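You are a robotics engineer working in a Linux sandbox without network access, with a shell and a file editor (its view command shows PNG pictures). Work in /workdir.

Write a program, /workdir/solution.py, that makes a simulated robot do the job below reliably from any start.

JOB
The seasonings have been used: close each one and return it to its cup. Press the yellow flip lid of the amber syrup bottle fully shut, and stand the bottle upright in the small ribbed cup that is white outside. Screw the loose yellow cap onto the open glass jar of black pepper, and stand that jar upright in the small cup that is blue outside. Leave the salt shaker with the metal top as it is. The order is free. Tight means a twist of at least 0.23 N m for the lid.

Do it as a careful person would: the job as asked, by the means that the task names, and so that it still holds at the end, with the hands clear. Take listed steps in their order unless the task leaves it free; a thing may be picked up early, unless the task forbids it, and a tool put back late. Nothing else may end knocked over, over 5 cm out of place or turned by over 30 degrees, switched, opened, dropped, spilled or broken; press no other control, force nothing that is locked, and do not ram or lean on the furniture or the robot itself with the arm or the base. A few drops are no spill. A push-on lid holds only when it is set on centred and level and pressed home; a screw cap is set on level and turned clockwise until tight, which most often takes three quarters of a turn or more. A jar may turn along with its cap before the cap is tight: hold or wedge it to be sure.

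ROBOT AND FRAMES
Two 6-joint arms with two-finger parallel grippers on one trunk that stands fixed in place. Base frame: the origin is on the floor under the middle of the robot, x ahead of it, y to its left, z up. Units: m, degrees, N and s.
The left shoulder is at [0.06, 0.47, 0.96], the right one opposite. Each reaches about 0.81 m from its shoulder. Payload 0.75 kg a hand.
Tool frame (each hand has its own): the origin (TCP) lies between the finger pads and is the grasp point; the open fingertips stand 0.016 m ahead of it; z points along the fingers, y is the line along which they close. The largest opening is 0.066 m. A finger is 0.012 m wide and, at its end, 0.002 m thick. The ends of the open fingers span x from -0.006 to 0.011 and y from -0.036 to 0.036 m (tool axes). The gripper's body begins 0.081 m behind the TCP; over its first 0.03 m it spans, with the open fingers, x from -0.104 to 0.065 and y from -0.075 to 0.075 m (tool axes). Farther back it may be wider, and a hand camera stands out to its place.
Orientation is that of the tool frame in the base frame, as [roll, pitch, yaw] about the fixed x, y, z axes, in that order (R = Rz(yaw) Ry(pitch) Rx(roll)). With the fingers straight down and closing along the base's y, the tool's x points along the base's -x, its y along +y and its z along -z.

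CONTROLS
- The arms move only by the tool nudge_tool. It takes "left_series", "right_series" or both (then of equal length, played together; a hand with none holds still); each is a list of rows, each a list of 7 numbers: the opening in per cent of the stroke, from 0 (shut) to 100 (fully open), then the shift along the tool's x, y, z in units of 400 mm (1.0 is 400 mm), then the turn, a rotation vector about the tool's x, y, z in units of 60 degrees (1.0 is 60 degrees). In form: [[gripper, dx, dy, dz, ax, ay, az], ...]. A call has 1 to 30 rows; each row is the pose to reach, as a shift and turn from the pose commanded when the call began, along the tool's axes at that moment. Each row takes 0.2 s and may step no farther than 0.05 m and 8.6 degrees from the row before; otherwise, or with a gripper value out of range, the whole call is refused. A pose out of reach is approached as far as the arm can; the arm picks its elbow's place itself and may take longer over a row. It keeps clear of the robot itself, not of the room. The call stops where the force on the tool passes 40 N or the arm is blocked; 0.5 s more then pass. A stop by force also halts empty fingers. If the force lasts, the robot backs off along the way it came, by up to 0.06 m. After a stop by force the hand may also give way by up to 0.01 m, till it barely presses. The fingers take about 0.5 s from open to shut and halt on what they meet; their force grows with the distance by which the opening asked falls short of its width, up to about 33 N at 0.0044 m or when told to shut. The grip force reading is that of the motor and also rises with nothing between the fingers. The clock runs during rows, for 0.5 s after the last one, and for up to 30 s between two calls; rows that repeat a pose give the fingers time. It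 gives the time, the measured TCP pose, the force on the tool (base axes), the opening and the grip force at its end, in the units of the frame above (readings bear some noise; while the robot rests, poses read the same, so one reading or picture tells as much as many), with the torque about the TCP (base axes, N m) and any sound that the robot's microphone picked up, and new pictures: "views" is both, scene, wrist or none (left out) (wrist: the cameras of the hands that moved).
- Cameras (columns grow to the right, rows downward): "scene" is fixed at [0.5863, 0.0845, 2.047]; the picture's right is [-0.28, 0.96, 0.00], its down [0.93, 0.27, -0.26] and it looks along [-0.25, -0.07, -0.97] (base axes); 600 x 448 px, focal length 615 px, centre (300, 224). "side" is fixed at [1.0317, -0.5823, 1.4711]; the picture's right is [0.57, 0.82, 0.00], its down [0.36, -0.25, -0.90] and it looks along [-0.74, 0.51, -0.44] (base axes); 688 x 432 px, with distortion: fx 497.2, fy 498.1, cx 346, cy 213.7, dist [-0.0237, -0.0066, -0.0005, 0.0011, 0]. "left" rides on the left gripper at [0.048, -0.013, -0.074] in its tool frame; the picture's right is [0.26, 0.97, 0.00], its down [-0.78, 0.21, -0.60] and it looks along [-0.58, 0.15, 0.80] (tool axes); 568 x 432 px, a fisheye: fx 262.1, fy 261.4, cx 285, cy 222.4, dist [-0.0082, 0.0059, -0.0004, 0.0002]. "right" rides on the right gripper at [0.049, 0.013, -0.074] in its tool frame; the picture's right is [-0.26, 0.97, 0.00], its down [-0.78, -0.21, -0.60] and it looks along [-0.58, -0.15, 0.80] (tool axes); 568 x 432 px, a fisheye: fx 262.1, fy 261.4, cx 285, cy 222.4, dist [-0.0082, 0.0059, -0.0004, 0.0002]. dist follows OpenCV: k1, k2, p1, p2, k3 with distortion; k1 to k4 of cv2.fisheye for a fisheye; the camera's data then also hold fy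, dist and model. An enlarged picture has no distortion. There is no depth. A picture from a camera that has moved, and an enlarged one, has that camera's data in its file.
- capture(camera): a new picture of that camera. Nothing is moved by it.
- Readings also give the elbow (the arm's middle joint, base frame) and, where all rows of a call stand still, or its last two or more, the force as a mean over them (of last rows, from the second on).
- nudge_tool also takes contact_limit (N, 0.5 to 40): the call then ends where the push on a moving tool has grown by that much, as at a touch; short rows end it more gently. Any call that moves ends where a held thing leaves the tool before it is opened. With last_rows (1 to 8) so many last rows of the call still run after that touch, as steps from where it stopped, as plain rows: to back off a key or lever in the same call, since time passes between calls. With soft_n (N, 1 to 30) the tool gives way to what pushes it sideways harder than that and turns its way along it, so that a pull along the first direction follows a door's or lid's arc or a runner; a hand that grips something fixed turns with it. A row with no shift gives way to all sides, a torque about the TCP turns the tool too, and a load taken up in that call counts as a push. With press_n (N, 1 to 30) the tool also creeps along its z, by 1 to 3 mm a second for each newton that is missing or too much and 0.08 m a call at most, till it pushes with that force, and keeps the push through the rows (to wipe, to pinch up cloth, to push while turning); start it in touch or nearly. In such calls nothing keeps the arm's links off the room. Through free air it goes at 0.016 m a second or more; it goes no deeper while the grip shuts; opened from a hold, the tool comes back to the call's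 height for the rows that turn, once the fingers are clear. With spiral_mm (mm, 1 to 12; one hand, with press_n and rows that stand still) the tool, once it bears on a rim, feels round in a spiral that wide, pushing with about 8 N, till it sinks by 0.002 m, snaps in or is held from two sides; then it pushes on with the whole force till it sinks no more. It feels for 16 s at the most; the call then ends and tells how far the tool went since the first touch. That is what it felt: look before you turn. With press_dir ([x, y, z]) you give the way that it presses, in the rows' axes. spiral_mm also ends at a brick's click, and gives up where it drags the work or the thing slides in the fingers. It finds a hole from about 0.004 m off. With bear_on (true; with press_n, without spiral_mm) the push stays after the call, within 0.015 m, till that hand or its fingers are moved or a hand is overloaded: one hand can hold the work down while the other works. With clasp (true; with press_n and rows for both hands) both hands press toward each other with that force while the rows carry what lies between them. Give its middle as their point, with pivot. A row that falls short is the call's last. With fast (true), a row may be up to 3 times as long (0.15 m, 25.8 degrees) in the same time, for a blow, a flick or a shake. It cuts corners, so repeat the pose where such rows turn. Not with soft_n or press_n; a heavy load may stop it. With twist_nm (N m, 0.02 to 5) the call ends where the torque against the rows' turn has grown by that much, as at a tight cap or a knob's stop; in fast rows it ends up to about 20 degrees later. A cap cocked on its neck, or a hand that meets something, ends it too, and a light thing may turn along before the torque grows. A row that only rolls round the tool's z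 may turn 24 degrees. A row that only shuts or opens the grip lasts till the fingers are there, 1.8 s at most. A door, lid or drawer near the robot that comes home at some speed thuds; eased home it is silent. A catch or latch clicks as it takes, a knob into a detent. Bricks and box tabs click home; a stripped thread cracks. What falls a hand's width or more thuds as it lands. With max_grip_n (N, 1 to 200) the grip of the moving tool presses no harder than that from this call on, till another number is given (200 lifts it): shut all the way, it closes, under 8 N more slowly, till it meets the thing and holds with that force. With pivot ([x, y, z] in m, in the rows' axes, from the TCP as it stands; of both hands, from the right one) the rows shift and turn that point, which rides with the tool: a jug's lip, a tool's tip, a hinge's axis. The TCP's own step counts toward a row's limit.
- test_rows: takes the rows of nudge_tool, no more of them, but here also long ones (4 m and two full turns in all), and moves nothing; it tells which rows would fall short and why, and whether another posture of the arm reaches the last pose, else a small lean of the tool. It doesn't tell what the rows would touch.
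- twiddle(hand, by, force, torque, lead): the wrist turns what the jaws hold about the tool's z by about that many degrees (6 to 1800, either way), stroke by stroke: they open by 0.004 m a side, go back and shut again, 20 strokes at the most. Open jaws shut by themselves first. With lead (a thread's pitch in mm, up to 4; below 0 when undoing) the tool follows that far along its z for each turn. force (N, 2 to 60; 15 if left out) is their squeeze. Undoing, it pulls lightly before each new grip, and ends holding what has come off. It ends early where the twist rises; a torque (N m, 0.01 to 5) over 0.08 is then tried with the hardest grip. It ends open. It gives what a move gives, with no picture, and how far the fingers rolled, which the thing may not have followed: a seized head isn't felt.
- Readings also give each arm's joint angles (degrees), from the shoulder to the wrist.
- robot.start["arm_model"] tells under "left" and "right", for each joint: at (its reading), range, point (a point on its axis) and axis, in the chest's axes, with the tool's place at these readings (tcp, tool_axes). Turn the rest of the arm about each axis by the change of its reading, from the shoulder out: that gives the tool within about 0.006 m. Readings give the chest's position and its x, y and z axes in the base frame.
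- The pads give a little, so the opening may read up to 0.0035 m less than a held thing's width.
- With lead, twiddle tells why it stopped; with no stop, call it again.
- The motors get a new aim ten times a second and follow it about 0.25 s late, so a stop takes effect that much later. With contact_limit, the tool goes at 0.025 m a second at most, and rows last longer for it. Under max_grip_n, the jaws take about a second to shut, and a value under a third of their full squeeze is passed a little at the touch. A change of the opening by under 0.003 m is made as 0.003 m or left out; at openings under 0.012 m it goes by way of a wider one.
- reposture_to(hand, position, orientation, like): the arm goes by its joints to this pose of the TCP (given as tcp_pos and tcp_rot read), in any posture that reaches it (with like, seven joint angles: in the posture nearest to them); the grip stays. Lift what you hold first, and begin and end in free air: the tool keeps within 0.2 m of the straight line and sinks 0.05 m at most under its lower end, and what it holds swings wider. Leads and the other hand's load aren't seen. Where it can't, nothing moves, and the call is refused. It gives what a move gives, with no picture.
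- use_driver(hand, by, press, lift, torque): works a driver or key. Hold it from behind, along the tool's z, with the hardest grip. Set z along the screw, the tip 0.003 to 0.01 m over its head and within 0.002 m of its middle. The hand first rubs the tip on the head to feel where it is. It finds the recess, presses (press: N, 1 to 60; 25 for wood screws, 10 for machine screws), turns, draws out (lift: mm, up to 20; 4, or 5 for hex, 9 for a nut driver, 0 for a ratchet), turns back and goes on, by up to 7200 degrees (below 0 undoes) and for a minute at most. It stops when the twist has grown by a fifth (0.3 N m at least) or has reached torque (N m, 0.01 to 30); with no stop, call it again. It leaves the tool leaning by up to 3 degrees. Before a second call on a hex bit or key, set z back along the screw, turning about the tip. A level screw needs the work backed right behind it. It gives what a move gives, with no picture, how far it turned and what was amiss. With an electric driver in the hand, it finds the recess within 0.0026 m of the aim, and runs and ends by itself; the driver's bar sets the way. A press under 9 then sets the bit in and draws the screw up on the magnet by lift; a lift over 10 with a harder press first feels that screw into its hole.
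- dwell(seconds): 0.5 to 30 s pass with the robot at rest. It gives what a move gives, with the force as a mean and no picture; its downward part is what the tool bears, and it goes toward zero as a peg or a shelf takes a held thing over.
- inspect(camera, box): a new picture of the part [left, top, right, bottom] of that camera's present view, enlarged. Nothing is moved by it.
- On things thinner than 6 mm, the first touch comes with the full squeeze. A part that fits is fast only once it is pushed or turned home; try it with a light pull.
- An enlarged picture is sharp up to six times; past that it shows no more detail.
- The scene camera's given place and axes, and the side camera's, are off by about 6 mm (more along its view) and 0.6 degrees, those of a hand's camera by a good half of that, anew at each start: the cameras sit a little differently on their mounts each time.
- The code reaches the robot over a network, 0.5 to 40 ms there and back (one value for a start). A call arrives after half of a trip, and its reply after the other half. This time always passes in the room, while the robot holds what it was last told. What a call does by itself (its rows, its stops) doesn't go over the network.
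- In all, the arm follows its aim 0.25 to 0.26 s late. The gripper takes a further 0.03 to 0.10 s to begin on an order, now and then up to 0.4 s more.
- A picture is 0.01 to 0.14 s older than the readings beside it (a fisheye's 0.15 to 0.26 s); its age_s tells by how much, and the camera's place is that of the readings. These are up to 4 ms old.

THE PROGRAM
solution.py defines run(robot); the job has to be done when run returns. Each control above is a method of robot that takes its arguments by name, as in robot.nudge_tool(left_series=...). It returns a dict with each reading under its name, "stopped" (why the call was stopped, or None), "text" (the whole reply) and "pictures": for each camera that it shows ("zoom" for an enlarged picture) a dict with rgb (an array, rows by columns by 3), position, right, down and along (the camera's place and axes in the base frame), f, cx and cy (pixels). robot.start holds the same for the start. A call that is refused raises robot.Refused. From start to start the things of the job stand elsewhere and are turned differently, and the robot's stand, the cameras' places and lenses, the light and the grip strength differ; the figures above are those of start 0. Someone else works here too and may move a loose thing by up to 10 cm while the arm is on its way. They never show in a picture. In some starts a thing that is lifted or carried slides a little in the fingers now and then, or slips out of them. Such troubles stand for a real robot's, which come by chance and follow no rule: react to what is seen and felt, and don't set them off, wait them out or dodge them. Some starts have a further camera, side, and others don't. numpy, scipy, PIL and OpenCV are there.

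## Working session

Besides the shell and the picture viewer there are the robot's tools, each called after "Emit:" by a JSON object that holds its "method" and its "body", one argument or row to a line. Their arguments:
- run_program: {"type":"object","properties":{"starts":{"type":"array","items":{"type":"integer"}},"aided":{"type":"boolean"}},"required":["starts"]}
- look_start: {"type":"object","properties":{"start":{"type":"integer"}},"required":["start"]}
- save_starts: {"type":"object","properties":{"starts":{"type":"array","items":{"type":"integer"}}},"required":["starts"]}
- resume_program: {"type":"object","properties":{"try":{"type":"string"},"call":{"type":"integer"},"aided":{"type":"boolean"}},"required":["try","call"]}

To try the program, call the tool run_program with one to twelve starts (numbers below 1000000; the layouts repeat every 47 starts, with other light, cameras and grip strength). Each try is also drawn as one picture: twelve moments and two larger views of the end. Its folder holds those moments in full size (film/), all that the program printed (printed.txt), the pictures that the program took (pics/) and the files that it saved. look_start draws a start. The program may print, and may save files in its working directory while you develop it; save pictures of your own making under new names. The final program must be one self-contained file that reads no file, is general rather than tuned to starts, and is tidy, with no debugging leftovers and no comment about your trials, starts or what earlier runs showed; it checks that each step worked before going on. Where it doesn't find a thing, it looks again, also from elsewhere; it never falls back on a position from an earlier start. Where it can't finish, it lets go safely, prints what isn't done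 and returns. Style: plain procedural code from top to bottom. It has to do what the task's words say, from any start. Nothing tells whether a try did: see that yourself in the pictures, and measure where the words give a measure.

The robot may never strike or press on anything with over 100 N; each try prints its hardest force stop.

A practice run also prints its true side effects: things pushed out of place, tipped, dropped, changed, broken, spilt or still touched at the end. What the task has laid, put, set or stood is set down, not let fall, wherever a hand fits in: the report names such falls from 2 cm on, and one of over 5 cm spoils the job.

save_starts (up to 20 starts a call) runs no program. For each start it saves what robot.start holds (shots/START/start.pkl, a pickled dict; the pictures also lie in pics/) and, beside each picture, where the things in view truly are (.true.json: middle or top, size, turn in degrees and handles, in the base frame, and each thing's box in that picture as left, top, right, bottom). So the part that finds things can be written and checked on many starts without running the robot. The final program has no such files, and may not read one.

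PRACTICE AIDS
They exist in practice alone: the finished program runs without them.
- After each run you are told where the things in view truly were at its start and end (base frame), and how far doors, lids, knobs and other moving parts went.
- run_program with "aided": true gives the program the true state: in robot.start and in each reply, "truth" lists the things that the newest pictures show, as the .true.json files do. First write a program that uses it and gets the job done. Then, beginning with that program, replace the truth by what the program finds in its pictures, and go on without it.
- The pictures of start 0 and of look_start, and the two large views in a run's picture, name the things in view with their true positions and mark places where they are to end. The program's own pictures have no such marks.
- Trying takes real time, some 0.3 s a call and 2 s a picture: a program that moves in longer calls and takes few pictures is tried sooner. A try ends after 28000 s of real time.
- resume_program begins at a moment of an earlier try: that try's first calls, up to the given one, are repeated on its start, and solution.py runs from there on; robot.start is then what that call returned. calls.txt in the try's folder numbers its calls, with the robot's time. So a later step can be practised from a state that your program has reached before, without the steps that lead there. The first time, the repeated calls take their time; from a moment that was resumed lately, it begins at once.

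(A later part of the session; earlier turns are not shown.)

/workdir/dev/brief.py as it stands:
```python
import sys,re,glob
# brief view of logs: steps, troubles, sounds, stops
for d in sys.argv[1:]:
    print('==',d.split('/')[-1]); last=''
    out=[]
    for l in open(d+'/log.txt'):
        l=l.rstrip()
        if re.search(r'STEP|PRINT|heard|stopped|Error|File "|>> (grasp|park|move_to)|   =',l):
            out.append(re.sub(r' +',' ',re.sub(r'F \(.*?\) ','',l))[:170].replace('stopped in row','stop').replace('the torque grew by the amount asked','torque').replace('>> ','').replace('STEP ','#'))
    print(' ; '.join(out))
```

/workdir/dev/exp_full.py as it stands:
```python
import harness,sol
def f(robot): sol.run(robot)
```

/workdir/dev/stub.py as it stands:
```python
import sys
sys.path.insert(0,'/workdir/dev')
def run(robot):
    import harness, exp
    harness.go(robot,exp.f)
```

```bash
cd /workdir; ls runs/055_start239 runs/055_start239/pics | head -30 | tr '\n' ' '; echo; head -c 900 runs/055_start239/calls.txt; echo; sed -n '95,200p' runs/055_start239/calls.txt | cut -c1-90 | awk '{printf "%s | ", $0}' | cut -c1-5000
```

```text
runs/055_start239: calls.txt film film.png pics printed.txt solution.py  runs/055_start239/pics: 000_left.json 000_left.png 000_right.json 000_right.png 000_scene.json 000_scene.png 000_side.json 000_side.png 005_scene.json 005_scene.png 008_left.json 008_left.png 010_left.json 010_left.png 013_left.json 013_left.png 018_right.json 018_right.png 021_right.json 021_right.png 023_right.json 
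1 1.2 s nudge_tool
2 2.5 s nudge_tool
3 3.6 s nudge_tool
4 4.9 s nudge_tool
5 4.9 s capture
6 11.9 s nudge_tool
7 11.9 s capture
8 14.4 s nudge_tool
9 14.4 s capture
10 17.2 s nudge_tool
11 17.2 s capture
12 22.5 s nudge_tool
13 24.1 s nudge_tool
14 27.0 s nudge_tool
15 27.0 s capture
16 29.4 s nudge_tool
17 29.4 s capture
18 32.1 s nudge_tool
19 32.2 s capture
20 37.6 s nudge_tool
21 39.1 s nudge_tool
22 69.1 s capture
23 73.4 s nudge_tool
24 73.4 s capture
25 73.7 s capture
26 76.1 s nudge_tool
27 76.1 s capture
28 78.3 s nudge_tool
29 79.8 s nudge_tool
30 79.8 s capture
31 81.8 s nudge_tool
32 86.0 s nudge_tool
33 88.1 s nudge_tool
34 89.8 s nudge_tool
35 90.9 s nudge_tool
36 90.9 s capture
37 92.7 s capture
38 95.9 s nudge_tool
39 95.9 s capture
40 96.2 s capture
41 98.2 s nudge_tool
42 98.3 s capture
43 100.5 s nudge_tool
44 100.5 s capture
45 102.6 s nudge_tool
46 102.6 s capture
4
95 169.6 s capture | 96 170.9 s capture | 97 174.2 s nudge_tool | 98 174.3 s capture | 99 180.6 s nudge_tool | 100 180.6 s capture | 101 186.1 s nudge_tool | 102 186.2 s capture | 103 190.2 s capture | 104 191.7 s nudge_tool | 105 193.0 s nudge_tool | 106 194.7 s nudge_tool | 107 196.4 s nudge_tool | 108 197.5 s nudge_tool | 109 199.8 s nudge_tool | 110 199.8 s capture | 111 205.8 s nudge_tool | 112 208.3 s nudge_tool | 113 213.0 s nudge_tool | 114 213.0 s capture | 115 213.3 s capture | 116 216.0 s nudge_tool | 117 216.0 s capture | 118 217.4 s nudge_tool | 119 217.4 s capture | 120 219.3 s nudge_tool | 121 220.5 s nudge_tool | 122 220.5 s capture | 123 222.6 s nudge_tool | 124 224.2 s nudge_tool | 125 225.3 s nudge_tool | 126 225.3 s capture | 127 225.9 s capture | 128 231.6 s nudge_tool | 129 231.6 s capture | 130 238.2 s nudge_tool | 131 240.1 s nudge_tool | 132 240.1 s capture | 133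 240.4 s capture | 134 243.8 s nudge_tool | 135 243.8 s capture | 136 245.8 s nudge_tool | 137 245.9 s capture | 138 247.9 s nudge_tool | 139 249.1 s nudge_tool | 140 249.1 s capture | 141 251.7 s nudge_tool | 142 251.8 s capture | 143 252.5 s capture | 144 254.6 s nudge_tool | 145 255.7 s nudge_tool | 146 255.7 s capture | 147 256.6 s capture | 148 257.9 s nudge_tool | 149 259.1 s nudge_tool | 150 260.2 s nudge_tool | 151 261.3 s nudge_tool | 152 262.4 s nudge_tool | 153 262.4 s capture | 154 263.3 s capture | 155 265.3 s nudge_tool | 156 267.0 s nudge_tool | 157 268.7 s nudge_tool | 158 285.6 s nudge_tool | 159 285.6 s capture | 160 286.0 s capture | 161 286.1 s capture | 162 288.2 s capture | 163 290.0 s nudge_tool | 164 291.2 s nudge_tool | 165 291.2 s capture | 166 292.1 s capture | 167 293.5 s nudge_tool | 168 293.5 s capture | 169 294.4 s capture | 170 295.8 s nudge_tool | 171 296.9 s nudge_tool | 172 298.0 s nudge_tool | 173 298.0 s capture | 174 299.0 s capture | 175 301.0 s nudge_tool | 176 302.7 s nudge_tool | 177 304.4 s nudge_tool | 178 308.3 s nudge_tool | 179 308.3 s capture | 180 309.2 s capture | 181 310.6 s nudge_tool | 182 312.5 s nudge_tool | 183 312.5 s capture | 184 316.9 s nudge_tool | 185 316.9 s capture | 186 317.2 s capture | 187 319.4 s nudge_tool | 188 319.4 s capture | 189 321.2 s nudge_tool | 190 321.3 s capture | 191 323.2 s nudge_tool | 192 323.2 s capture | 193 325.5 s nudge_tool | 194 330.0 s nudge_tool | 195 331.1 s nudge_tool | 196 335.1 s nudge_tool | 197 335.1 s capture | 198 336.6 s nudge_tool | 199 338.5 s nudge_tool | 200 343.1 s nudge_tool | 
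```

View /workdir/runs/055_start239/film.png

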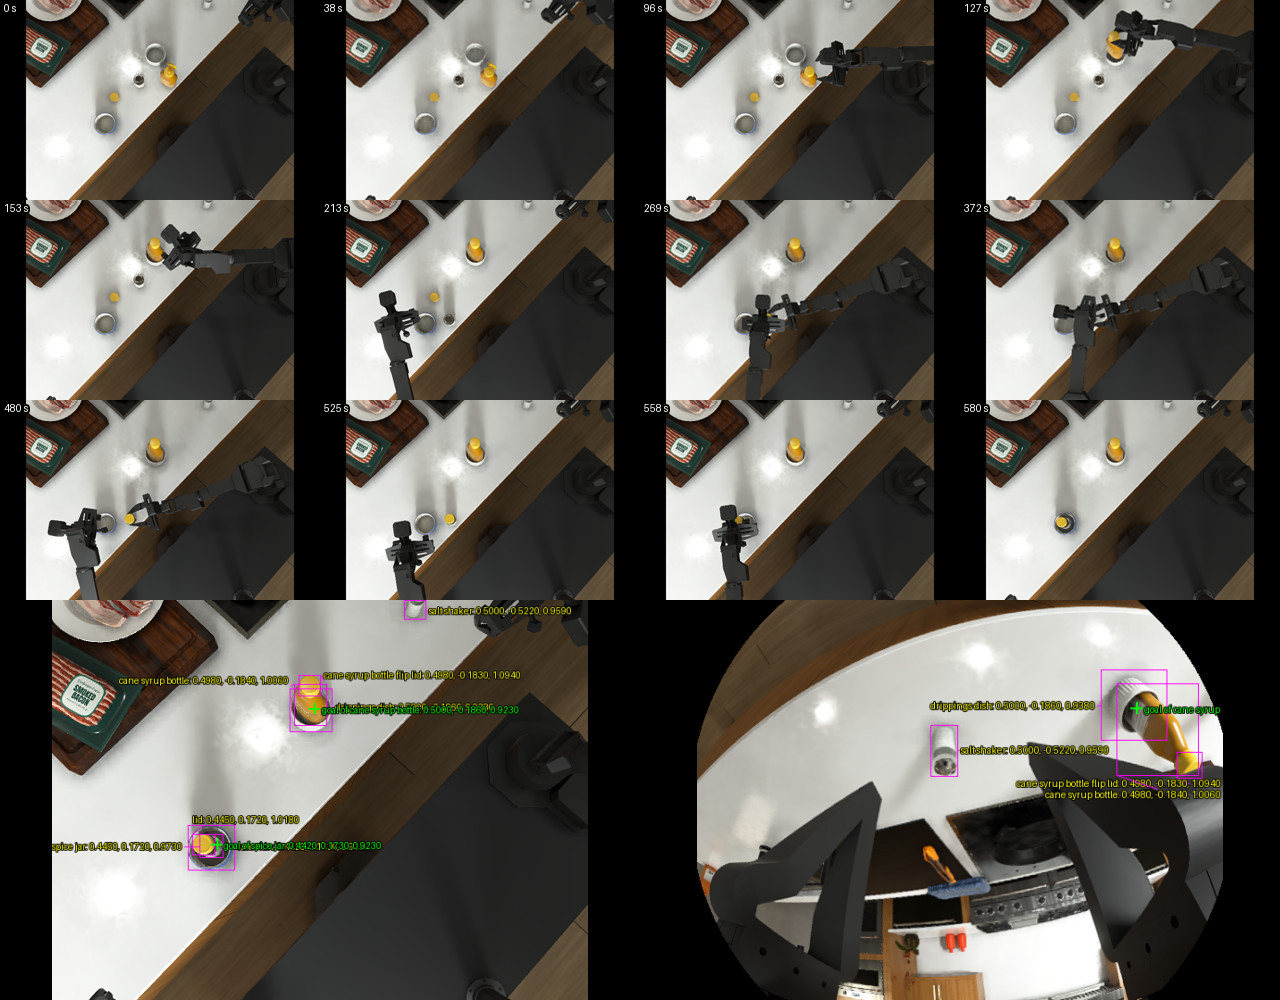

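```bash
cd /workdir; ls runs/055_start239/pics/*.png | sed 's/.*\///' | awk -F_ '$1>=140 && $1<=300' | tr '\n' ' '; cat dev/mont.py | head -20
```

```text
142_left.png 143_scene.png 145_left.png 149_scene.png 150_right.png 152_right.png 154_right.png 157_right.png 159_left.png 160_right.png 164_left.png 165_right.png 171_left.png 172_right.png 179_left.png 180_right.png 181_left.png 182_right.png 185_left.png 186_right.png 188_left.png 189_right.png 193_left.png 194_right.png 200_left.png 201_right.png 204_right.png 206_scene.png 207_left.png 209_left.png 211_left.png 213_left.png 219_left.png 225_left.png 235_left.png 251_right.png 264_scene.png 266_left.png 268_left.png 270_left.png 274_right.png 276_right.png 279_right.png 282_scene.png 285_scene.png 286_right.png 288_right.png 290_right.png 292_right.png 295_scene.png 296_left.png 298_left.png 300_left.png import pickle,numpy as np,cv2
for k,cam in enumerate(['scene','side']):
  for b in range(2):
    ims=[]
    for s in range(b*12,b*12+12):
        st=pickle.load(open(f'shots/{s}/start.pkl','rb'))
        im=st['pictures'][cam]['rgb'][:,:,::-1].copy() if cam in st['pictures'] else np.zeros((448,600,3),np.uint8)
        im=cv2.resize(im,(500,373))
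        cv2.putText(im,str(s),(5,25),0,0.8,(0,255,0),2)
        ims.append(im)
    cv2.imwrite(f'dev/m_{cam}{b}.png',np.vstack([np.hstack(ims[i:i+4]) for i in range(0,12,4)]))
```

```bash
cd /workdir; cp dev/exp_full.py dev/exp.py; cp dev/stub.py solution.py; cat dev/q9.py | head -30
```

```text
import sys,re
for d in sys.argv[1:]:
    L=open(d+'/log.txt').read().split('\n'); out=[]; g=None; pw=66
    for i,l in enumerate(L):
        m=re.search(r'nudge . (\d+) .*\((\S+) (\S+) (\S+)\) F .* w([0-9.]+)',l)
        if m and float(m[5])<45 and pw>60: g=float(m[4])
        if m: pw=float(m[5])
        if '>> lower' in l:
            s=[]
            for k in L[i+1:i+12]:
                m=re.search(r'nudge . .*\((\S+) (\S+) (\S+)\) F \(\S+ \S+ (\S+)\)',k)
                if not m: break
                s.append('%.1f/%s'%(float(m[3])-g,m[4]))
            out.append(l.split()[4][0]+':'+' '.join(s))
    print(d[-3:],' | '.join(out))
```

Emit:
{"method": "run_program", "body": {
  "starts": [239,247,248,249,250,251,252,253,254,255,256,257]
}}

```text
start 239: the program ran to its end; ended at 392 s after 229 calls; force stops 0; side effects: none; picture: runs/056_start239/film.png
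truly, at the start (base frame, m): cane syrup bottle flip lid middle [0.388, -0.162, 1.102], turned to 80.0 degrees (shut 0.0, open 150.0); cane syrup bottle middle [0.384, -0.143, 0.998], turned -169.0 degrees; fat dish top [0.5, -0.186, 0.923], turned -140.0 degrees; spice jar middle [0.466, -0.052, 0.965], turned -159.0 degrees; ramekin top [0.442, 0.173, 0.923], turned -35.0 degrees; salt shaker middle [0.5, -0.522, 0.959], turned -90.0 degrees; ramekin middle [0.442, 0.173, 0.938], turned -35.0 degrees; drippings dish middle [0.5, -0.186, 0.938], turned -140.0 degrees
truly, at the end (base frame, m): cane syrup bottle flip lid middle [0.501, -0.186, 1.094], turned to -0.0 degrees (shut 0.0, open 150.0); cane syrup bottle middle [0.501, -0.187, 1.006], turned -175.0 degrees; fat dish top [0.5, -0.186, 0.923], turned -140.0 degrees; spice jar middle [0.445, 0.173, 0.973], turned -91.0 degrees; ramekin top [0.442, 0.173, 0.923], turned -35.0 degrees; salt shaker middle [0.5, -0.522, 0.959], turned -90.0 degrees; lid middle [0.445, 0.173, 1.018], turned 14.0 degrees; ramekin middle [0.442, 0.173, 0.938], turned -35.0 degrees; drippings dish middle [0.5, -0.186, 0.938], turned -140.0 degrees
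truly, parts that move: cane syrup bottle flip lid turns from 0 (shut) to 150 (open) degrees: 80 at the start, -0 to 80 on the way, -0 at the end

start 247: the program ran to its end; ended at 402 s after 245 calls; force stops 0; side effects: none; picture: runs/056_start247/film.png
truly, at the start (base frame, m): cane syrup bottle flip lid middle [0.524, 0.021, 1.102], turned to 80.0 degrees (shut 0.0, open 150.0); cane syrup bottle middle [0.515, 0.038, 0.998], turned -153.0 degrees; fat dish top [0.499, -0.253, 0.923], turned -83.0 degrees; spice jar middle [0.623, 0.179, 0.965], turned 149.0 degrees; ramekin top [0.468, 0.227, 0.923], turned 93.0 degrees; salt shaker middle [0.55, -0.339, 0.959], turned -90.0 degrees; drippings dish middle [0.499, -0.253, 0.938], turned -83.0 degrees; ramekin middle [0.468, 0.227, 0.938], turned 93.0 degrees; lid middle [0.55, 0.251, 0.924], turned -90.0 degrees
truly, at the end (base frame, m): cane syrup bottle flip lid middle [0.5, -0.25, 1.094], turned to -0.0 degrees (shut 0.0, open 150.0); cane syrup bottle middle [0.5, -0.251, 1.006], turned -174.0 degrees; fat dish top [0.499, -0.253, 0.923], turned -83.0 degrees; spice jar middle [0.468, 0.227, 0.973], turned 145.0 degrees; ramekin top [0.468, 0.227, 0.923], turned 93.0 degrees; lid middle [0.468, 0.227, 1.018], turned -50.0 degrees; salt shaker middle [0.55, -0.339, 0.959], turned -90.0 degrees; drippings dish middle [0.499, -0.253, 0.938], turned -83.0 degrees; ramekin middle [0.468, 0.227, 0.938], turned 93.0 degrees
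truly, parts that move: cane syrup bottle flip lid turns from 0 (shut) to 150 (open) degrees: 80 at the start, -0 to 80 on the way, -0 at the end

start 248: the program ran to its end; ended at 390 s after 231 calls; force stops 0; side effects: none; picture: runs/056_start248/film.png
truly, at the start (base frame, m): cane syrup bottle flip lid middle [0.591, -0.229, 1.102], turned to 80.0 degrees (shut 0.0, open 150.0); cane syrup bottle middle [0.61, -0.233, 0.998], turned 78.0 degrees; fat dish top [0.446, -0.223, 0.923], turned -161.0 degrees; spice jar middle [0.366, 0.019, 0.965], turned 63.0 degrees; ramekin top [0.46, 0.226, 0.923], turned -90.0 degrees; salt shaker middle [0.5, -0.474, 0.959], turned -90.0 degrees; drippings dish middle [0.446, -0.223, 0.938], turned -161.0 degrees; ramekin middle [0.46, 0.226, 0.938], turned -90.0 degrees
truly, at the end (base frame, m): cane syrup bottle flip lid middle [0.447, -0.22, 1.094], turned to -0.0 degrees (shut 0.0, open 150.0); cane syrup bottle middle [0.447, -0.22, 1.006], turned 88.0 degrees; fat dish top [0.446, -0.222, 0.923], turned -162.0 degrees; spice jar middle [0.461, 0.223, 0.973], turned 88.0 degrees; ramekin top [0.46, 0.226, 0.923], turned -90.0 degrees; salt shaker middle [0.5, -0.474, 0.959], turned -90.0 degrees; lid middle [0.461, 0.223, 1.018], turned 14.0 degrees; ramekin middle [0.46, 0.226, 0.938], turned -90.0 degrees; drippings dish middle [0.446, -0.222, 0.938], turned -162.0 degrees
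truly, parts that move: cane syrup bottle flip lid turns from 0 (shut) to 150 (open) degrees: 80 at the start, -0 to 80 on the way, -0 at the end

start 249: the program ran to its end; ended at 403 s after 244 calls; force stops 0; side effects: none; picture: runs/056_start249/film.png
truly, at the start (base frame, m): cane syrup bottle flip lid middle [0.44, -0.05, 1.102], turned to 80.0 degrees (shut 0.0, open 150.0); cane syrup bottle middle [0.434, -0.068, 0.998], turned -17.0 degrees; fat dish top [0.465, -0.248, 0.923], turned 50.0 degrees; spice jar middle [0.398, 0.05, 0.965], turned -128.0 degrees; ramekin top [0.377, 0.318, 0.923], turned 163.0 degrees; salt shaker middle [0.366, -0.4, 0.959], turned -90.0 degrees; ramekin middle [0.377, 0.318, 0.938], turned 163.0 degrees; drippings dish middle [0.465, -0.248, 0.938], turned 50.0 degrees; lid middle [0.366, 0.19, 0.924], turned -90.0 degrees
truly, at the end (base frame, m): cane syrup bottle flip lid middle [0.466, -0.248, 1.094], turned to -0.0 degrees (shut 0.0, open 150.0); cane syrup bottle middle [0.466, -0.247, 1.006], turned -35.0 degrees; fat dish top [0.465, -0.248, 0.923], turned 50.0 degrees; spice jar middle [0.376, 0.32, 0.973], turned -102.0 degrees; ramekin top [0.377, 0.318, 0.923], turned 163.0 degrees; lid middle [0.376, 0.32, 1.018], turned 58.0 degrees; salt shaker middle [0.366, -0.4, 0.959], turned -90.0 degrees; ramekin middle [0.377, 0.318, 0.938], turned 163.0 degrees; drippings dish middle [0.465, -0.248, 0.938], turned 50.0 degrees
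truly, parts that move: cane syrup bottle flip lid turns from 0 (shut) to 150 (open) degrees: 80 at the start, -0 to 80 on the way, -0 at the end

start 250: the program ran to its end; ended at 754 s after 398 calls; force stops 0; side effects: none; picture: runs/056_start250/film.png
truly, at the start (base frame, m): cane syrup bottle flip lid middle [0.517, -0.245, 1.102], turned to 80.0 degrees (shut 0.0, open 150.0); cane syrup bottle middle [0.507, -0.229, 0.998], turned -150.0 degrees; fat dish top [0.381, -0.247, 0.923], turned -102.0 degrees; spice jar middle [0.5, -0.119, 0.965], turned 19.0 degrees; ramekin top [0.434, 0.164, 0.923], turned -99.0 degrees; drippings dish middle [0.381, -0.247, 0.938], turned -102.0 degrees; ramekin middle [0.434, 0.164, 0.938], turned -99.0 degrees
truly, at the end (base frame, m): cane syrup bottle flip lid middle [0.382, -0.246, 1.094], turned to -0.0 degrees (shut 0.0, open 150.0); cane syrup bottle middle [0.382, -0.246, 1.006], turned -143.0 degrees; fat dish top [0.381, -0.247, 0.923], turned -102.0 degrees; spice jar middle [0.434, 0.163, 0.973], turned -12.0 degrees; ramekin top [0.434, 0.164, 0.923], turned -99.0 degrees; salt shaker middle [0.5, -0.534, 0.959], turned -90.0 degrees; drippings dish middle [0.381, -0.247, 0.938], turned -102.0 degrees; lid middle [0.434, 0.163, 1.018], turned 41.0 degrees; ramekin middle [0.434, 0.164, 0.938], turned -99.0 degrees
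truly, parts that move: cane syrup bottle flip lid turns from 0 (shut) to 150 (open) degrees: 80 at the start, -0 to 80 on the way, -0 at the end
Starting afresh: the jar is not where it was
Starting afresh: the right hand cannot turn the cap
Starting afresh: the right hand cannot turn the cap

start 251: the program ran to its end; ended at 418 s after 247 calls; force stops 0; side effects: none; picture: runs/056_start251/film.png
truly, at the start (base frame, m): cane syrup bottle flip lid middle [0.596, -0.168, 1.102], turned to 80.0 degrees (shut 0.0, open 150.0); cane syrup bottle middle [0.613, -0.176, 0.998], turned 65.0 degrees; fat dish top [0.453, -0.383, 0.923], turned -7.0 degrees; spice jar middle [0.491, -0.068, 0.965], turned 70.0 degrees; ramekin top [0.508, 0.311, 0.923], turned 15.0 degrees; drippings dish middle [0.453, -0.383, 0.938], turned -7.0 degrees; salt shaker middle [0.5, -0.507, 0.959], turned -90.0 degrees; ramekin middle [0.508, 0.311, 0.938], turned 15.0 degrees
truly, at the end (base frame, m): cane syrup bottle flip lid middle [0.455, -0.382, 1.094], turned to -0.0 degrees (shut 0.0, open 150.0); cane syrup bottle middle [0.455, -0.382, 1.006], turned 50.0 degrees; spice jar middle [0.511, 0.312, 0.973], turned 110.0 degrees; ramekin top [0.508, 0.311, 0.923], turned 15.0 degrees; lid middle [0.511, 0.312, 1.018], turned 40.0 degrees; salt shaker middle [0.5, -0.507, 0.959], turned -90.0 degrees; drippings dish middle [0.453, -0.383, 0.938], turned -7.0 degrees; ramekin middle [0.508, 0.311, 0.938], turned 15.0 degrees
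truly, parts that move: cane syrup bottle flip lid turns from 0 (shut) to 150 (open) degrees: 80 at the start, -0 to 80 on the way, -0 at the end; disposer button slides from 0 (shut) to 6 (open) mm: -0 at the start, -0 to -0 on the way, -0 at the end

start 252: the program ran to its end; ended at 398 s after 238 calls; force stops 0; side effects: none; picture: runs/056_start252/film.png
truly, at the start (base frame, m): cane syrup bottle flip lid middle [0.542, -0.241, 1.102], turned to 80.0 degrees (shut 0.0, open 150.0); cane syrup bottle middle [0.541, -0.26, 0.998], turned -2.0 degrees; fat dish top [0.474, -0.352, 0.923], turned 78.0 degrees; spice jar middle [0.448, -0.077, 0.965], turned 131.0 degrees; ramekin top [0.396, 0.238, 0.923], turned -52.0 degrees; salt shaker middle [0.45, -0.547, 0.959], turned -90.0 degrees; drippings dish middle [0.474, -0.352, 0.938], turned 78.0 degrees; ramekin middle [0.396, 0.238, 0.938], turned -52.0 degrees
truly, at the end (base frame, m): cane syrup bottle flip lid middle [0.476, -0.351, 1.094], turned to -0.0 degrees (shut 0.0, open 150.0); cane syrup bottle middle [0.477, -0.351, 1.006], turned -12.0 degrees; fat dish top [0.475, -0.352, 0.923], turned 78.0 degrees; spice jar middle [0.398, 0.237, 0.973], turned -174.0 degrees; ramekin top [0.396, 0.238, 0.923], turned -51.0 degrees; salt shaker middle [0.45, -0.547, 0.959], turned -90.0 degrees; lid middle [0.398, 0.237, 1.018], turned 43.0 degrees; drippings dish middle [0.475, -0.352, 0.938], turned 78.0 degrees; ramekin middle [0.396, 0.238, 0.938], turned -51.0 degrees
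truly, parts that move: cane syrup bottle flip lid turns from 0 (shut) to 150 (open) degrees: 80 at the start, -0 to 80 on the way, -0 at the end

start 253: the program ran to its end; ended at 385 s after 235 calls; force stops 0; side effects: none; picture: runs/056_start253/film.png
truly, at the start (base frame, m): cane syrup bottle flip lid middle [0.385, -0.139, 1.102], turned to 80.0 degrees (shut 0.0, open 150.0); cane syrup bottle middle [0.387, -0.12, 0.998], turned 175.0 degrees; fat dish top [0.402, -0.29, 0.923], turned 159.0 degrees; spice jar middle [0.484, 0.089, 0.965], turned 35.0 degrees; ramekin top [0.459, 0.317, 0.923], turned 36.0 degrees; salt shaker middle [0.45, -0.433, 0.959], turned -90.0 degrees; drippings dish middle [0.402, -0.29, 0.938], turned 159.0 degrees; ramekin middle [0.459, 0.317, 0.938], turned 36.0 degrees; lid middle [0.45, 0.157, 0.924], turned -90.0 degrees
truly, at the end (base frame, m): cane syrup bottle flip lid middle [0.402, -0.288, 1.094], turned to -0.0 degrees (shut 0.0, open 150.0); cane syrup bottle middle [0.402, -0.289, 1.006], turned 156.0 degrees; fat dish top [0.402, -0.29, 0.923], turned 159.0 degrees; spice jar middle [0.461, 0.317, 0.973], turned 52.0 degrees; ramekin top [0.459, 0.317, 0.923], turned 36.0 degrees; lid middle [0.461, 0.317, 1.018], turned -2.0 degrees; salt shaker middle [0.45, -0.433, 0.959], turned -90.0 degrees; ramekin middle [0.459, 0.317, 0.938], turned 36.0 degrees; drippings dish middle [0.402, -0.29, 0.938], turned 159.0 degrees
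truly, parts that move: cane syrup bottle flip lid turns from 0 (shut) to 150 (open) degrees: 80 at the start, -0 to 80 on the way, -0 at the end

start 254: the program ran to its end; ended at 394 s after 227 calls; force stops 0; side effects: none; picture: runs/056_start254/film.png
truly, at the start (base frame, m): cane syrup bottle flip lid middle [0.402, 0.098, 1.102], turned to 80.0 degrees (shut 0.0, open 150.0); cane syrup bottle middle [0.409, 0.08, 0.998], turned 20.0 degrees; fat dish top [0.416, -0.28, 0.923], turned 51.0 degrees; spice jar middle [0.351, 0.168, 0.965], turned -171.0 degrees; ramekin top [0.388, 0.349, 0.923], turned -52.0 degrees; salt shaker middle [0.45, -0.392, 0.959], turned -90.0 degrees; ramekin middle [0.388, 0.349, 0.938], turned -52.0 degrees; drippings dish middle [0.416, -0.28, 0.938], turned 51.0 degrees; lid middle [0.45, 0.198, 0.924], turned -90.0 degrees; disposer button middle [0.628, -0.642, 0.933], slid to -0.0 (shut 0.0, open 0.006)
truly, at the end (base frame, m): cane syrup bottle flip lid middle [0.417, -0.278, 1.094], turned to -0.0 degrees (shut 0.0, open 150.0); cane syrup bottle middle [0.418, -0.277, 1.006], turned -21.0 degrees; fat dish top [0.416, -0.28, 0.923], turned 51.0 degrees; spice jar middle [0.391, 0.348, 0.973], turned -155.0 degrees; ramekin top [0.388, 0.349, 0.923], turned -52.0 degrees; lid middle [0.391, 0.348, 1.018], turned -1.0 degrees; salt shaker middle [0.45, -0.392, 0.959], turned -90.0 degrees; ramekin middle [0.388, 0.349, 0.938], turned -52.0 degrees; drippings dish middle [0.416, -0.28, 0.938], turned 51.0 degrees; disposer button middle [0.628, -0.642, 0.933], slid to -0.0 (shut 0.0, open 0.006); soap pump middle [0.634, -0.762, 1.053], slid to -0.0 (shut 0.0, open 0.014)
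truly, parts that move: cane syrup bottle flip lid turns from 0 (shut) to 150 (open) degrees: 80 at the start, -0 to 80 on the way, -0 at the end; disposer button slides from 0 (shut) to 6 (open) mm: -0 at the start, -0 to -0 on the way, -0 at the end; soap pump slides from 0 (shut) to 14 (open) mm: -0 at the start, -0 to -0 on the way, -0 at the end

start 255: the program ran to its end; ended at 372 s after 227 calls; force stops 0; side effects: none; picture: runs/056_start255/film.png
truly, at the start (base frame, m): cane syrup bottle flip lid middle [0.563, -0.211, 1.102], turned to 80.0 degrees (shut 0.0, open 150.0); cane syrup bottle middle [0.565, -0.23, 0.998], turned 7.0 degrees; fat dish top [0.518, -0.354, 0.923], turned -67.0 degrees; spice jar middle [0.322, 0.032, 0.965], turned -53.0 degrees; ramekin top [0.519, 0.308, 0.923], turned 162.0 degrees; salt shaker middle [0.45, -0.48, 0.959], turned -90.0 degrees; drippings dish middle [0.518, -0.354, 0.938], turned -67.0 degrees; ramekin middle [0.519, 0.308, 0.938], turned 162.0 degrees
truly, at the end (base frame, m): cane syrup bottle flip lid middle [0.517, -0.353, 1.094], turned to -0.0 degrees (shut 0.0, open 150.0); cane syrup bottle middle [0.517, -0.353, 1.006], turned -6.0 degrees; fat dish top [0.518, -0.354, 0.923], turned -67.0 degrees; spice jar middle [0.52, 0.309, 0.973], turned -12.0 degrees; ramekin top [0.519, 0.308, 0.923], turned 162.0 degrees; salt shaker middle [0.45, -0.48, 0.959], turned -90.0 degrees; lid middle [0.52, 0.309, 1.018], turned 32.0 degrees; drippings dish middle [0.518, -0.354, 0.938], turned -67.0 degrees; ramekin middle [0.519, 0.308, 0.938], turned 162.0 degrees
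truly, parts that move: cane syrup bottle flip lid turns from 0 (shut) to 150 (open) degrees: 80 at the start, -0 to 80 on the way, -0 at the end

start 256: the program ran to its end; ended at 441 s after 259 calls; force stops 0; side effects: none; picture: runs/056_start256/film.png
truly, at the start (base frame, m): cane syrup bottle flip lid middle [0.425, -0.047, 1.102], turned to 80.0 degrees (shut 0.0, open 150.0); cane syrup bottle middle [0.414, -0.062, 0.998], turned -36.0 degrees; fat dish top [0.547, -0.295, 0.923], turned -64.0 degrees; spice jar middle [0.367, 0.025, 0.965], turned 121.0 degrees; ramekin top [0.508, 0.341, 0.923], turned -31.0 degrees; salt shaker middle [0.45, -0.448, 0.959], turned -90.0 degrees; ramekin middle [0.508, 0.341, 0.938], turned -31.0 degrees; drippings dish middle [0.547, -0.295, 0.938], turned -64.0 degrees; lid middle [0.45, 0.142, 0.924], turned -90.0 degrees
truly, at the end (base frame, m): cane syrup bottle flip lid middle [0.546, -0.294, 1.094], turned to -0.0 degrees (shut 0.0, open 150.0); cane syrup bottle middle [0.546, -0.294, 1.006], turned -61.0 degrees; fat dish top [0.547, -0.295, 0.923], turned -65.0 degrees; spice jar middle [0.509, 0.34, 0.973], turned 143.0 degrees; ramekin top [0.508, 0.341, 0.923], turned -31.0 degrees; salt shaker middle [0.45, -0.448, 0.959], turned -90.0 degrees; lid middle [0.509, 0.34, 1.018], turned 18.0 degrees; ramekin middle [0.508, 0.341, 0.938], turned -31.0 degrees; drippings dish middle [0.547, -0.295, 0.938], turned -65.0 degrees
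truly, parts that move: cane syrup bottle flip lid turns from 0 (shut) to 150 (open) degrees: 80 at the start, -0 to 80 on the way, -0 at the end

start 257: the program ran to its end; ended at 427 s after 251 calls; force stops 0; side effects: none; picture: runs/056_start257/film.png
truly, at the start (base frame, m): cane syrup bottle flip lid middle [0.5, 0.024, 1.102], turned to 80.0 degrees (shut 0.0, open 150.0); cane syrup bottle middle [0.506, 0.006, 0.998], turned 19.0 degrees; fat dish top [0.576, -0.256, 0.923], turned -72.0 degrees; spice jar middle [0.407, -0.037, 0.965], turned -22.0 degrees; ramekin top [0.462, 0.385, 0.923], turned -136.0 degrees; ramekin middle [0.462, 0.385, 0.938], turned -136.0 degrees; salt shaker middle [0.5, -0.405, 0.959], turned -90.0 degrees; drippings dish middle [0.576, -0.256, 0.938], turned -72.0 degrees; lid middle [0.5, 0.185, 0.924], turned -90.0 degrees
truly, at the end (base frame, m): cane syrup bottle flip lid middle [0.576, -0.256, 1.094], turned to -0.0 degrees (shut 0.0, open 150.0); cane syrup bottle middle [0.577, -0.256, 1.006], turned -25.0 degrees; spice jar middle [0.465, 0.384, 0.973], turned 25.0 degrees; ramekin top [0.462, 0.385, 0.923], turned -136.0 degrees; lid middle [0.465, 0.384, 1.018], turned 28.0 degrees; salt shaker middle [0.5, -0.405, 0.959], turned -90.0 degrees; ramekin middle [0.462, 0.385, 0.938], turned -136.0 degrees; drippings dish middle [0.576, -0.256, 0.938], turned -72.0 degrees
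truly, parts that move: cane syrup bottle flip lid turns from 0 (shut) to 150 (open) degrees: 80 at the start, -0 to 80 on the way, -0 at the end; disposer button slides from 0 (shut) to 6 (open) mm: -0 at the start, -0 to -0 on the way, -0 at the end
```

```bash
cd /workdir; cp dev/sol_055.py solution.py; python dev/brief.py runs/056_start250 | cut -c1-2500; cat > dev/q11.py <<'EOF'
import sys,pickle,numpy as np
for d in sys.argv[1:]:
    L,_=pickle.load(open(d+'/log.pkl','rb')); out=[]; tw=0; sp=0
    for k,a,r in L:
        if k!='nudge_tool': continue
        h='left' if 'left_series' in a else 'right'; s=a[h+'_series']
        if len(s)==3 and abs(s[0][6]-2.5/60)<1e-6: out.append('%.2f'%r[h+'_moment'][2])
        if 'twist_nm' in a: tw+=1
        if 'spiral_mm' in a: sp+=1
    print(d[-3:],'spirals',sp,'strokes',tw,'tighten',' '.join(out))
EOF
python dev/q11.py runs/056_*
```

```text
== 056_start250
[21] #lid ; [27] = 77.88878660138941 ; [32] nudge r 19 (502.7 -230.8 1110.3) Mz 0.04 j6 3 w0.0 heard: click ; [36] = 1.2530497371653475 ; [36] #bottle ; [37] move_to bottle ; [37] grasp right bottle 27 40 ; [72] #cap on ; [73] move_to jar ; [73] grasp right jar 68 30 ; [78] PRINT Starting afresh: the jar is not where it was ; [99] #cap on ; [100] move_to jar ; [100] grasp right jar 68 30 ; [134] move_to cap ; [134] grasp left cap -28 20 ; [162] grasp right cap 37 20 ; [181] grasp left jar -61 80 ; [204] nudge r 6 press_n=4 spiral_mm=3 (381.9 -120.5 1022.7) Mz 0.01 j6 1 w37.5 the right tool went since the first touch: [-0.0029, -0.0022, -0.0115] | stop 6 ( ; [209] #cap ; [209] PRINT Starting afresh: the right hand cannot turn the cap ; [212] park left jar ; [238] #cap ; [239] move_to jar ; [239] grasp left jar -61 80 ; [250] PRINT Starting afresh: the right hand cannot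 turn the cap ; [251] park left jar ; [277] #cap ; [278] move_to jar ; [278] grasp left jar -91 80 ; [313] nudge r 20 press_n=3 twist_nm=0.2 (382.4 -120.5 1018.4) Mz -0.36 j6 29 w37.5 stop 4 (right hand): torque; ; [330] #jar ; [331] move_to jar ; [331] grasp right jar 17 30 ; [358] grasp left jar -51 30
239 spirals 1 strokes 3 tighten 0.36 0.41 0.48
247 spirals 0 strokes 3 tighten 0.37 0.44
248 spirals 0 strokes 3 tighten 0.35 0.39 0.42 0.49
249 spirals 0 strokes 3 tighten 0.38 0.45
250 spirals 1 strokes 3 tighten 0.38 0.39 0.45
251 spirals 0 strokes 3 tighten 0.31 0.36 0.39 0.40 0.45
252 spirals 0 strokes 3 tighten 0.38 0.46
253 spirals 0 strokes 3 tighten 0.38 0.38 0.39 0.46
254 spirals 0 strokes 3 tighten 0.29 0.31 0.37 0.41 0.46
255 spirals 0 strokes 3 tighten 0.38 0.44
256 spirals 0 strokes 3 tighten 0.19 0.30 0.30 0.35 0.38 0.39 0.50
257 spirals 0 strokes 3 tighten 0.44
```

```bash
cd /workdir; grep -n -E "^\[(7[2-8]|10[0-9]|20[4-9])\]" runs/056_start250/log.txt | cut -c1-230; ls runs/056_start250/*.pkl
```

```text
217:[72] LOOK 72 scene bottle .84/.4 lid .61/.7 blue .89/1.0 cap .97/1.0 jar .50/.8 white .61/.4 | err  
218:[72] STEP cap on
219:[72] CHECKPOINT capon_72
220:[73] LOOK 73 scene bottle .87/.4 lid .58/.7 blue .89/1.0 cap .97/1.0 jar .51/.8 white .73/.4 | err  
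221:[73] >> move_to jar
222:[73] >> grasp right jar 68 30
223:[73] >> reach_round right jar 68 30
224:[74] nudge r 16  (491.4 -272.2 1085.4) F (-15 -6 -7) Mz 0.04 j6 -30 w66.0 
225:[75] LOOK 75 scene bottle .86/.4 lid .63/.6 blue .88/1.0 cap .97/1.0 jar .51/.8 white .63/.4 | err  
226:[76] LOOK 76 right right .79/1.0 bottle .58/.3 shaker .24/.4 | err  
227:[77] nudge r 7  (498.0 -151.8 1027.3) F (-15 -10 -4) Mz 0.07 j6 -42 w66.0 
228:[78] LOOK 78 right right .94/1.0 cap .95/.6 jar .28/.7 shaker .25/.5 | err  
229:[78] DETECT jar False  0.2s 
232:[78] PRINT Starting afresh: the jar is not where it was
233:[78] >> free_hands
304:[100] LOOK 100 scene bottle .89/.4 lid .63/.8 blue .89/1.0 cap .97/1.0 jar .46/.6 white .68/.4 | err  
305:[100] >> move_to jar
306:[100] >> grasp right jar 68 30
307:[100] >> reach_round right jar 68 30
308:[101] nudge r 16  (489.5 -270.6 1085.4) F (-14 -5 -7) Mz 0.04 j6 -30 w66.0 
309:[102] LOOK 102 scene bottle .88/.4 lid .56/.6 blue .89/1.0 cap .97/1.0 jar .47/.6 white .68/.4 | err  
310:[103] LOOK 103 right right .77/1.0 | err  
311:[104] nudge r 7  (498.3 -147.8 1028.9) F (-16 -10 -4) Mz 0.07 j6 -42 w66.0 
312:[105] LOOK 105 right right .94/1.0 cap .98/.6 jar .56/.7 shaker .23/.4 | err  
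313:[106] nudge r 6  (504.2 -133.7 1003.2) F (0 -1 6) Mz 0.12 j6 -42 w66.0 
314:[107] LOOK 107 right right .94/1.0 cap .96/.5 jar .50/.8 shaker .26/.5 | err  
315:[108] nudge r 6  (506.5 -123.2 976.5) F (-14 -10 -3) Mz 0.15 j6 -42 w66.0 
316:[109] nudge r 3  (508.0 -121.7 985.6) F (-15 -10 -5) Mz -0.1 j6 -43 w66.0 
455:[204] nudge r 6 press_n=4 spiral_mm=3 (381.9 -120.5 1022.7) F (-2 -0 0) Mz 0.01 j6 1 w37.5 the right tool went since the first touch: [-0.0029, -0.0022, -0.0115] | stopped in row 6 (right hand): it sank and bears again, or is 
456:[205] LOOK 205 right right .88/.6 cap .96/.6 jar .61/.4 | err  
457:[206] LOOK 206 left left .91/.5 cap .76/.4 white .75/.6 shaker .59/.6 | err  
458:[207] nudge r 3  (381.7 -120.2 1022.6) F (3 5 -3) Mz -0.01 j6 1 w66.0 
459:[208] nudge r 7  (370.4 -132.4 1061.2) F (1 0 -8) Mz 0.02 j6 1 w66.0 
460:[209] LOOK 209 left left .91/.5 cap .92/.6 white .77/.6 shaker .54/.6 | err  
461:[209] STEP cap
462:[209] CHECKPOINT cap_209
463:[209] PRINT Starting afresh: the right hand cannot turn the cap
464:[209] >> free_hands
runs/056_start250/cp_bottle_36.pkl
runs/056_start250/cp_cap_209.pkl
runs/056_start250/cp_cap_238.pkl
runs/056_start250/cp_cap_277.pkl
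runs/056_start250/cp_capon_72.pkl
runs/056_start250/cp_capon_99.pkl
runs/056_start250/cp_jar_330.pkl
runs/056_start250/cp_lid_21.pkl
runs/056_start250/log.pkl
```

```bash
cd /workdir; python - <<'EOF'
import cv2,numpy as np,glob
fs=sorted(glob.glob('runs/056_start250/o_07[5-8]_*.jpg'))+sorted(glob.glob('runs/056_start250/o_10[2-5]_right.jpg'))
print(fs)
ims=[cv2.resize(cv2.imread(f),(568,432)) for f in fs if 'scene' not in f][:4]
while len(ims)<4: ims.append(ims[0]*0)
cv2.imwrite('dev/a.png',np.vstack([np.hstack(ims[:2]),np.hstack(ims[2:])]))
EOF
```

```text
['runs/056_start250/o_075_scene.jpg', 'runs/056_start250/o_076_right.jpg', 'runs/056_start250/o_078_right.jpg', 'runs/056_start250/o_103_right.jpg', 'runs/056_start250/o_105_right.jpg']
```

View /workdir/dev/a.png

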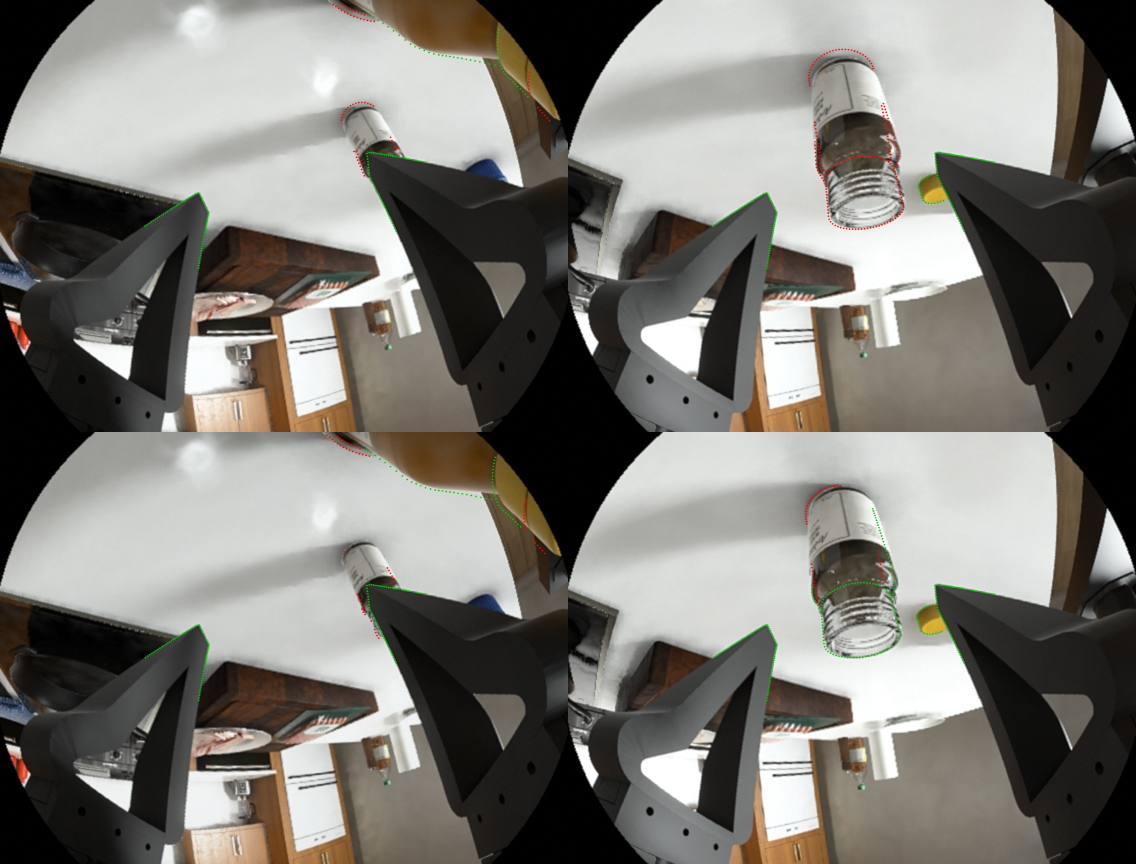

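```bash
cd /workdir; grep -n -A3 -E "DETECT (shaker|jar)" runs/056_start250/log.txt | grep -E "DETECT|\?" | cut -c1-200; grep -n -E "^\[21\] LOOK" runs/056_start250/log.txt | tail -7 | cut -c1-200; python - <<'EOF'
import cv2,numpy as np,glob
fs=sorted(glob.glob('runs/056_start250/o_0[01]*_*.jpg'))
print(fs)
ims=[cv2.resize(cv2.imread(f),(568,432)) for f in fs if 'left' not in f][:4]
cv2.imwrite('dev/a.png',np.vstack([np.hstack(ims[:2]),np.hstack(ims[2:])]))
EOF
```

```text
83:[21] DETECT jar True  26.0s 
84-      ?jar@.315,.513,0 .47/.5 
85-      ?jar@.752,.143,0 .19/.7 .28/.6 .32/.8 .17/1.0 .20/1.0 
86-      ?jar@.507,-.127,0 .60/.7 .61/.6 .61/.7 .61/1.0 .66/1.0 
116:[21] DETECT shaker True  31.2s 
117-      ?shaker@.498,.147,0 .35/.5 .17/.5 .12/.6 .08/.6 
118-      ?shaker@.760,.280,0 .24/1.0 .19/1.0 .06/.5 .01/1.0 
119-      ?shaker@.478,-.074,0 .16/.7 .22/.8 .21/1.0 .12/1.0 .01/1.0 .07/.8 
229:[78] DETECT jar False  0.2s 
230-      ?jar@.522,-.097,0 .20/.6 
231-      ?jar@.640,-.053,0 .15/.5
269:[99] DETECT jar True  6.1s 
270-      ?jar@.312,.580,0 .57/.5 
271-      ?jar@.760,.169,0 .22/.8 .23/.5 .23/.8 .19/1.0 .14/1.0 
272-      ?jar@.760,.238,0 .27/1.0 .43/.8 .20/1.0 .15/.3 
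338:[126] DETECT shaker False  0.1s 
347:[132] DETECT shaker False  0.2s 
348-      ?shaker@.612,-.152,0 .18/.8 
349-      ?shaker@.640,-.122,0 .20/1.0
357:[136] DETECT shaker False  0.1s 
358-      ?shaker@.417,-.211,0 .18/.5
373:[150] DETECT shaker False  0.1s 
374-      ?shaker@.597,.013,0 .17/.6 
375-      ?shaker@.417,-.211,0 .20/.5
390:[160] DETECT shaker False  0.2s 
391-      ?shaker@.635,-.109,0 .21/1.0 
392-      ?shaker@.597,-.048,0 .28/.6
399:[164] DETECT shaker False  0.1s 
400-      ?shaker@.420,-.143,0 .24/.5
402:[165] DETECT shaker False  0.2s 
403-      ?shaker@.418,-.062,0 .14/.9
418:[179] DETECT shaker False  0.1s 
419-      ?shaker@.429,-.220,0 .26/.5
427:[183] DETECT shaker False  0.1s 
429:[184] DETECT shaker False  0.2s 
430-      ?shaker@.423,-.087,0 .28/.8 
431-      ?shaker@.588,-.197,0 .14/1.0
434:[186] DETECT shaker True  0.4s 
435-      ?shaker@.360,-.092,0 .56/1.0 
436-      ?shaker@.572,-.098,0 .14/1.0 
437-      ?shaker@.360,-.092,0 .56/1.0
510:[238] DETECT jar True  16.5s 
511-      ?jar@.720,.193,0 .27/.4 .27/.7 cap .18/.4 .15/.4 .22/.4 cap .00/1.0 .13/.3 
512-      ?jar@.312,.595,0 .46/.4 cap .20/.3 
513-      ?jar@.760,.238,0 .36/.5 cap .00/1.0 .52/.5 cap .08/.5 .27/.6 cap .00/1.0 
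617:[277] DETECT jar True  14.9s 
618-      ?jar@.307,.578,0 .44/.4 cap .20/.3 
619-      ?jar@.712,.195,0 .23/.4 .25/.7 cap .14/.4 .14/.4 .20/.7 cap .00/1.0 
620-      ?jar@.760,.240,0 .41/.5 cap .00/1.0 .52/.5 cap .10/.3 .30/.6 cap .00/1.0 
763:[360] DETECT shaker False  0.1s 
777:[373] DETECT shaker False  0.1s 
782:[376] DETECT shaker False  0.1s 
792:[383] DETECT shaker False  0.1s 
798:[388] DETECT shaker False  0.1s 
799-      ?shaker@.426,-.217,0 .22/.5
810:[396] DETECT shaker False  0.1s 
142:[21] LOOK 19 right right .85/1.0 bottle .93/1.0 lid .85/.5 blue .84/1.0 cap .92/1.0 jar .53/.5 white .71/.9 shaker .29/.4 | err  
143:[21] LOOK 17 right right .79/1.0 bottle .87/1.0 lid .82/.9 blue .95/.4 cap .93/1.0 jar .56/.6 white .68/.4 shaker .28/.4 | err  
144:[21] LOOK 19 right right .84/1.0 bottle .94/1.0 lid .86/.4 blue .85/1.0 cap .95/1.0 jar .60/.7 white .74/.9 shaker .28/.5 | err  
145:[21] LOOK 15 right right .86/1.0 bottle .93/.5 blue .71/.4 cap .93/1.0 jar .17/.3 white .75/.8 shaker .54/.4 | err  
146:[21] LOOK 19 right right .82/1.0 bottle .91/.9 lid .80/.4 blue .87/1.0 cap .97/1.0 jar .61/.6 white .74/.9 shaker .29/.4 | err  
147:[21] LOOK 15 right right .86/1.0 bottle .94/.5 blue .76/.4 cap .93/1.0 jar .25/.3 white .73/.8 shaker .27/.3 | err  
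148:[21] LOOK 17 right right .81/1.0 bottle .87/1.0 lid .79/.9 blue .94/.5 cap .92/1.0 jar .60/.6 white .64/.4 shaker .29/.4 | err  
['runs/056_start250/o_005_scene.jpg', 'runs/056_start250/o_007_left.jpg', 'runs/056_start250/o_009_left.jpg', 'runs/056_start250/o_011_left.jpg', 'runs/056_start250/o_015_right.jpg', 'runs/056_start250/o_017_right.jpg', 'runs/056_start250/o_019_right.jpg']
```

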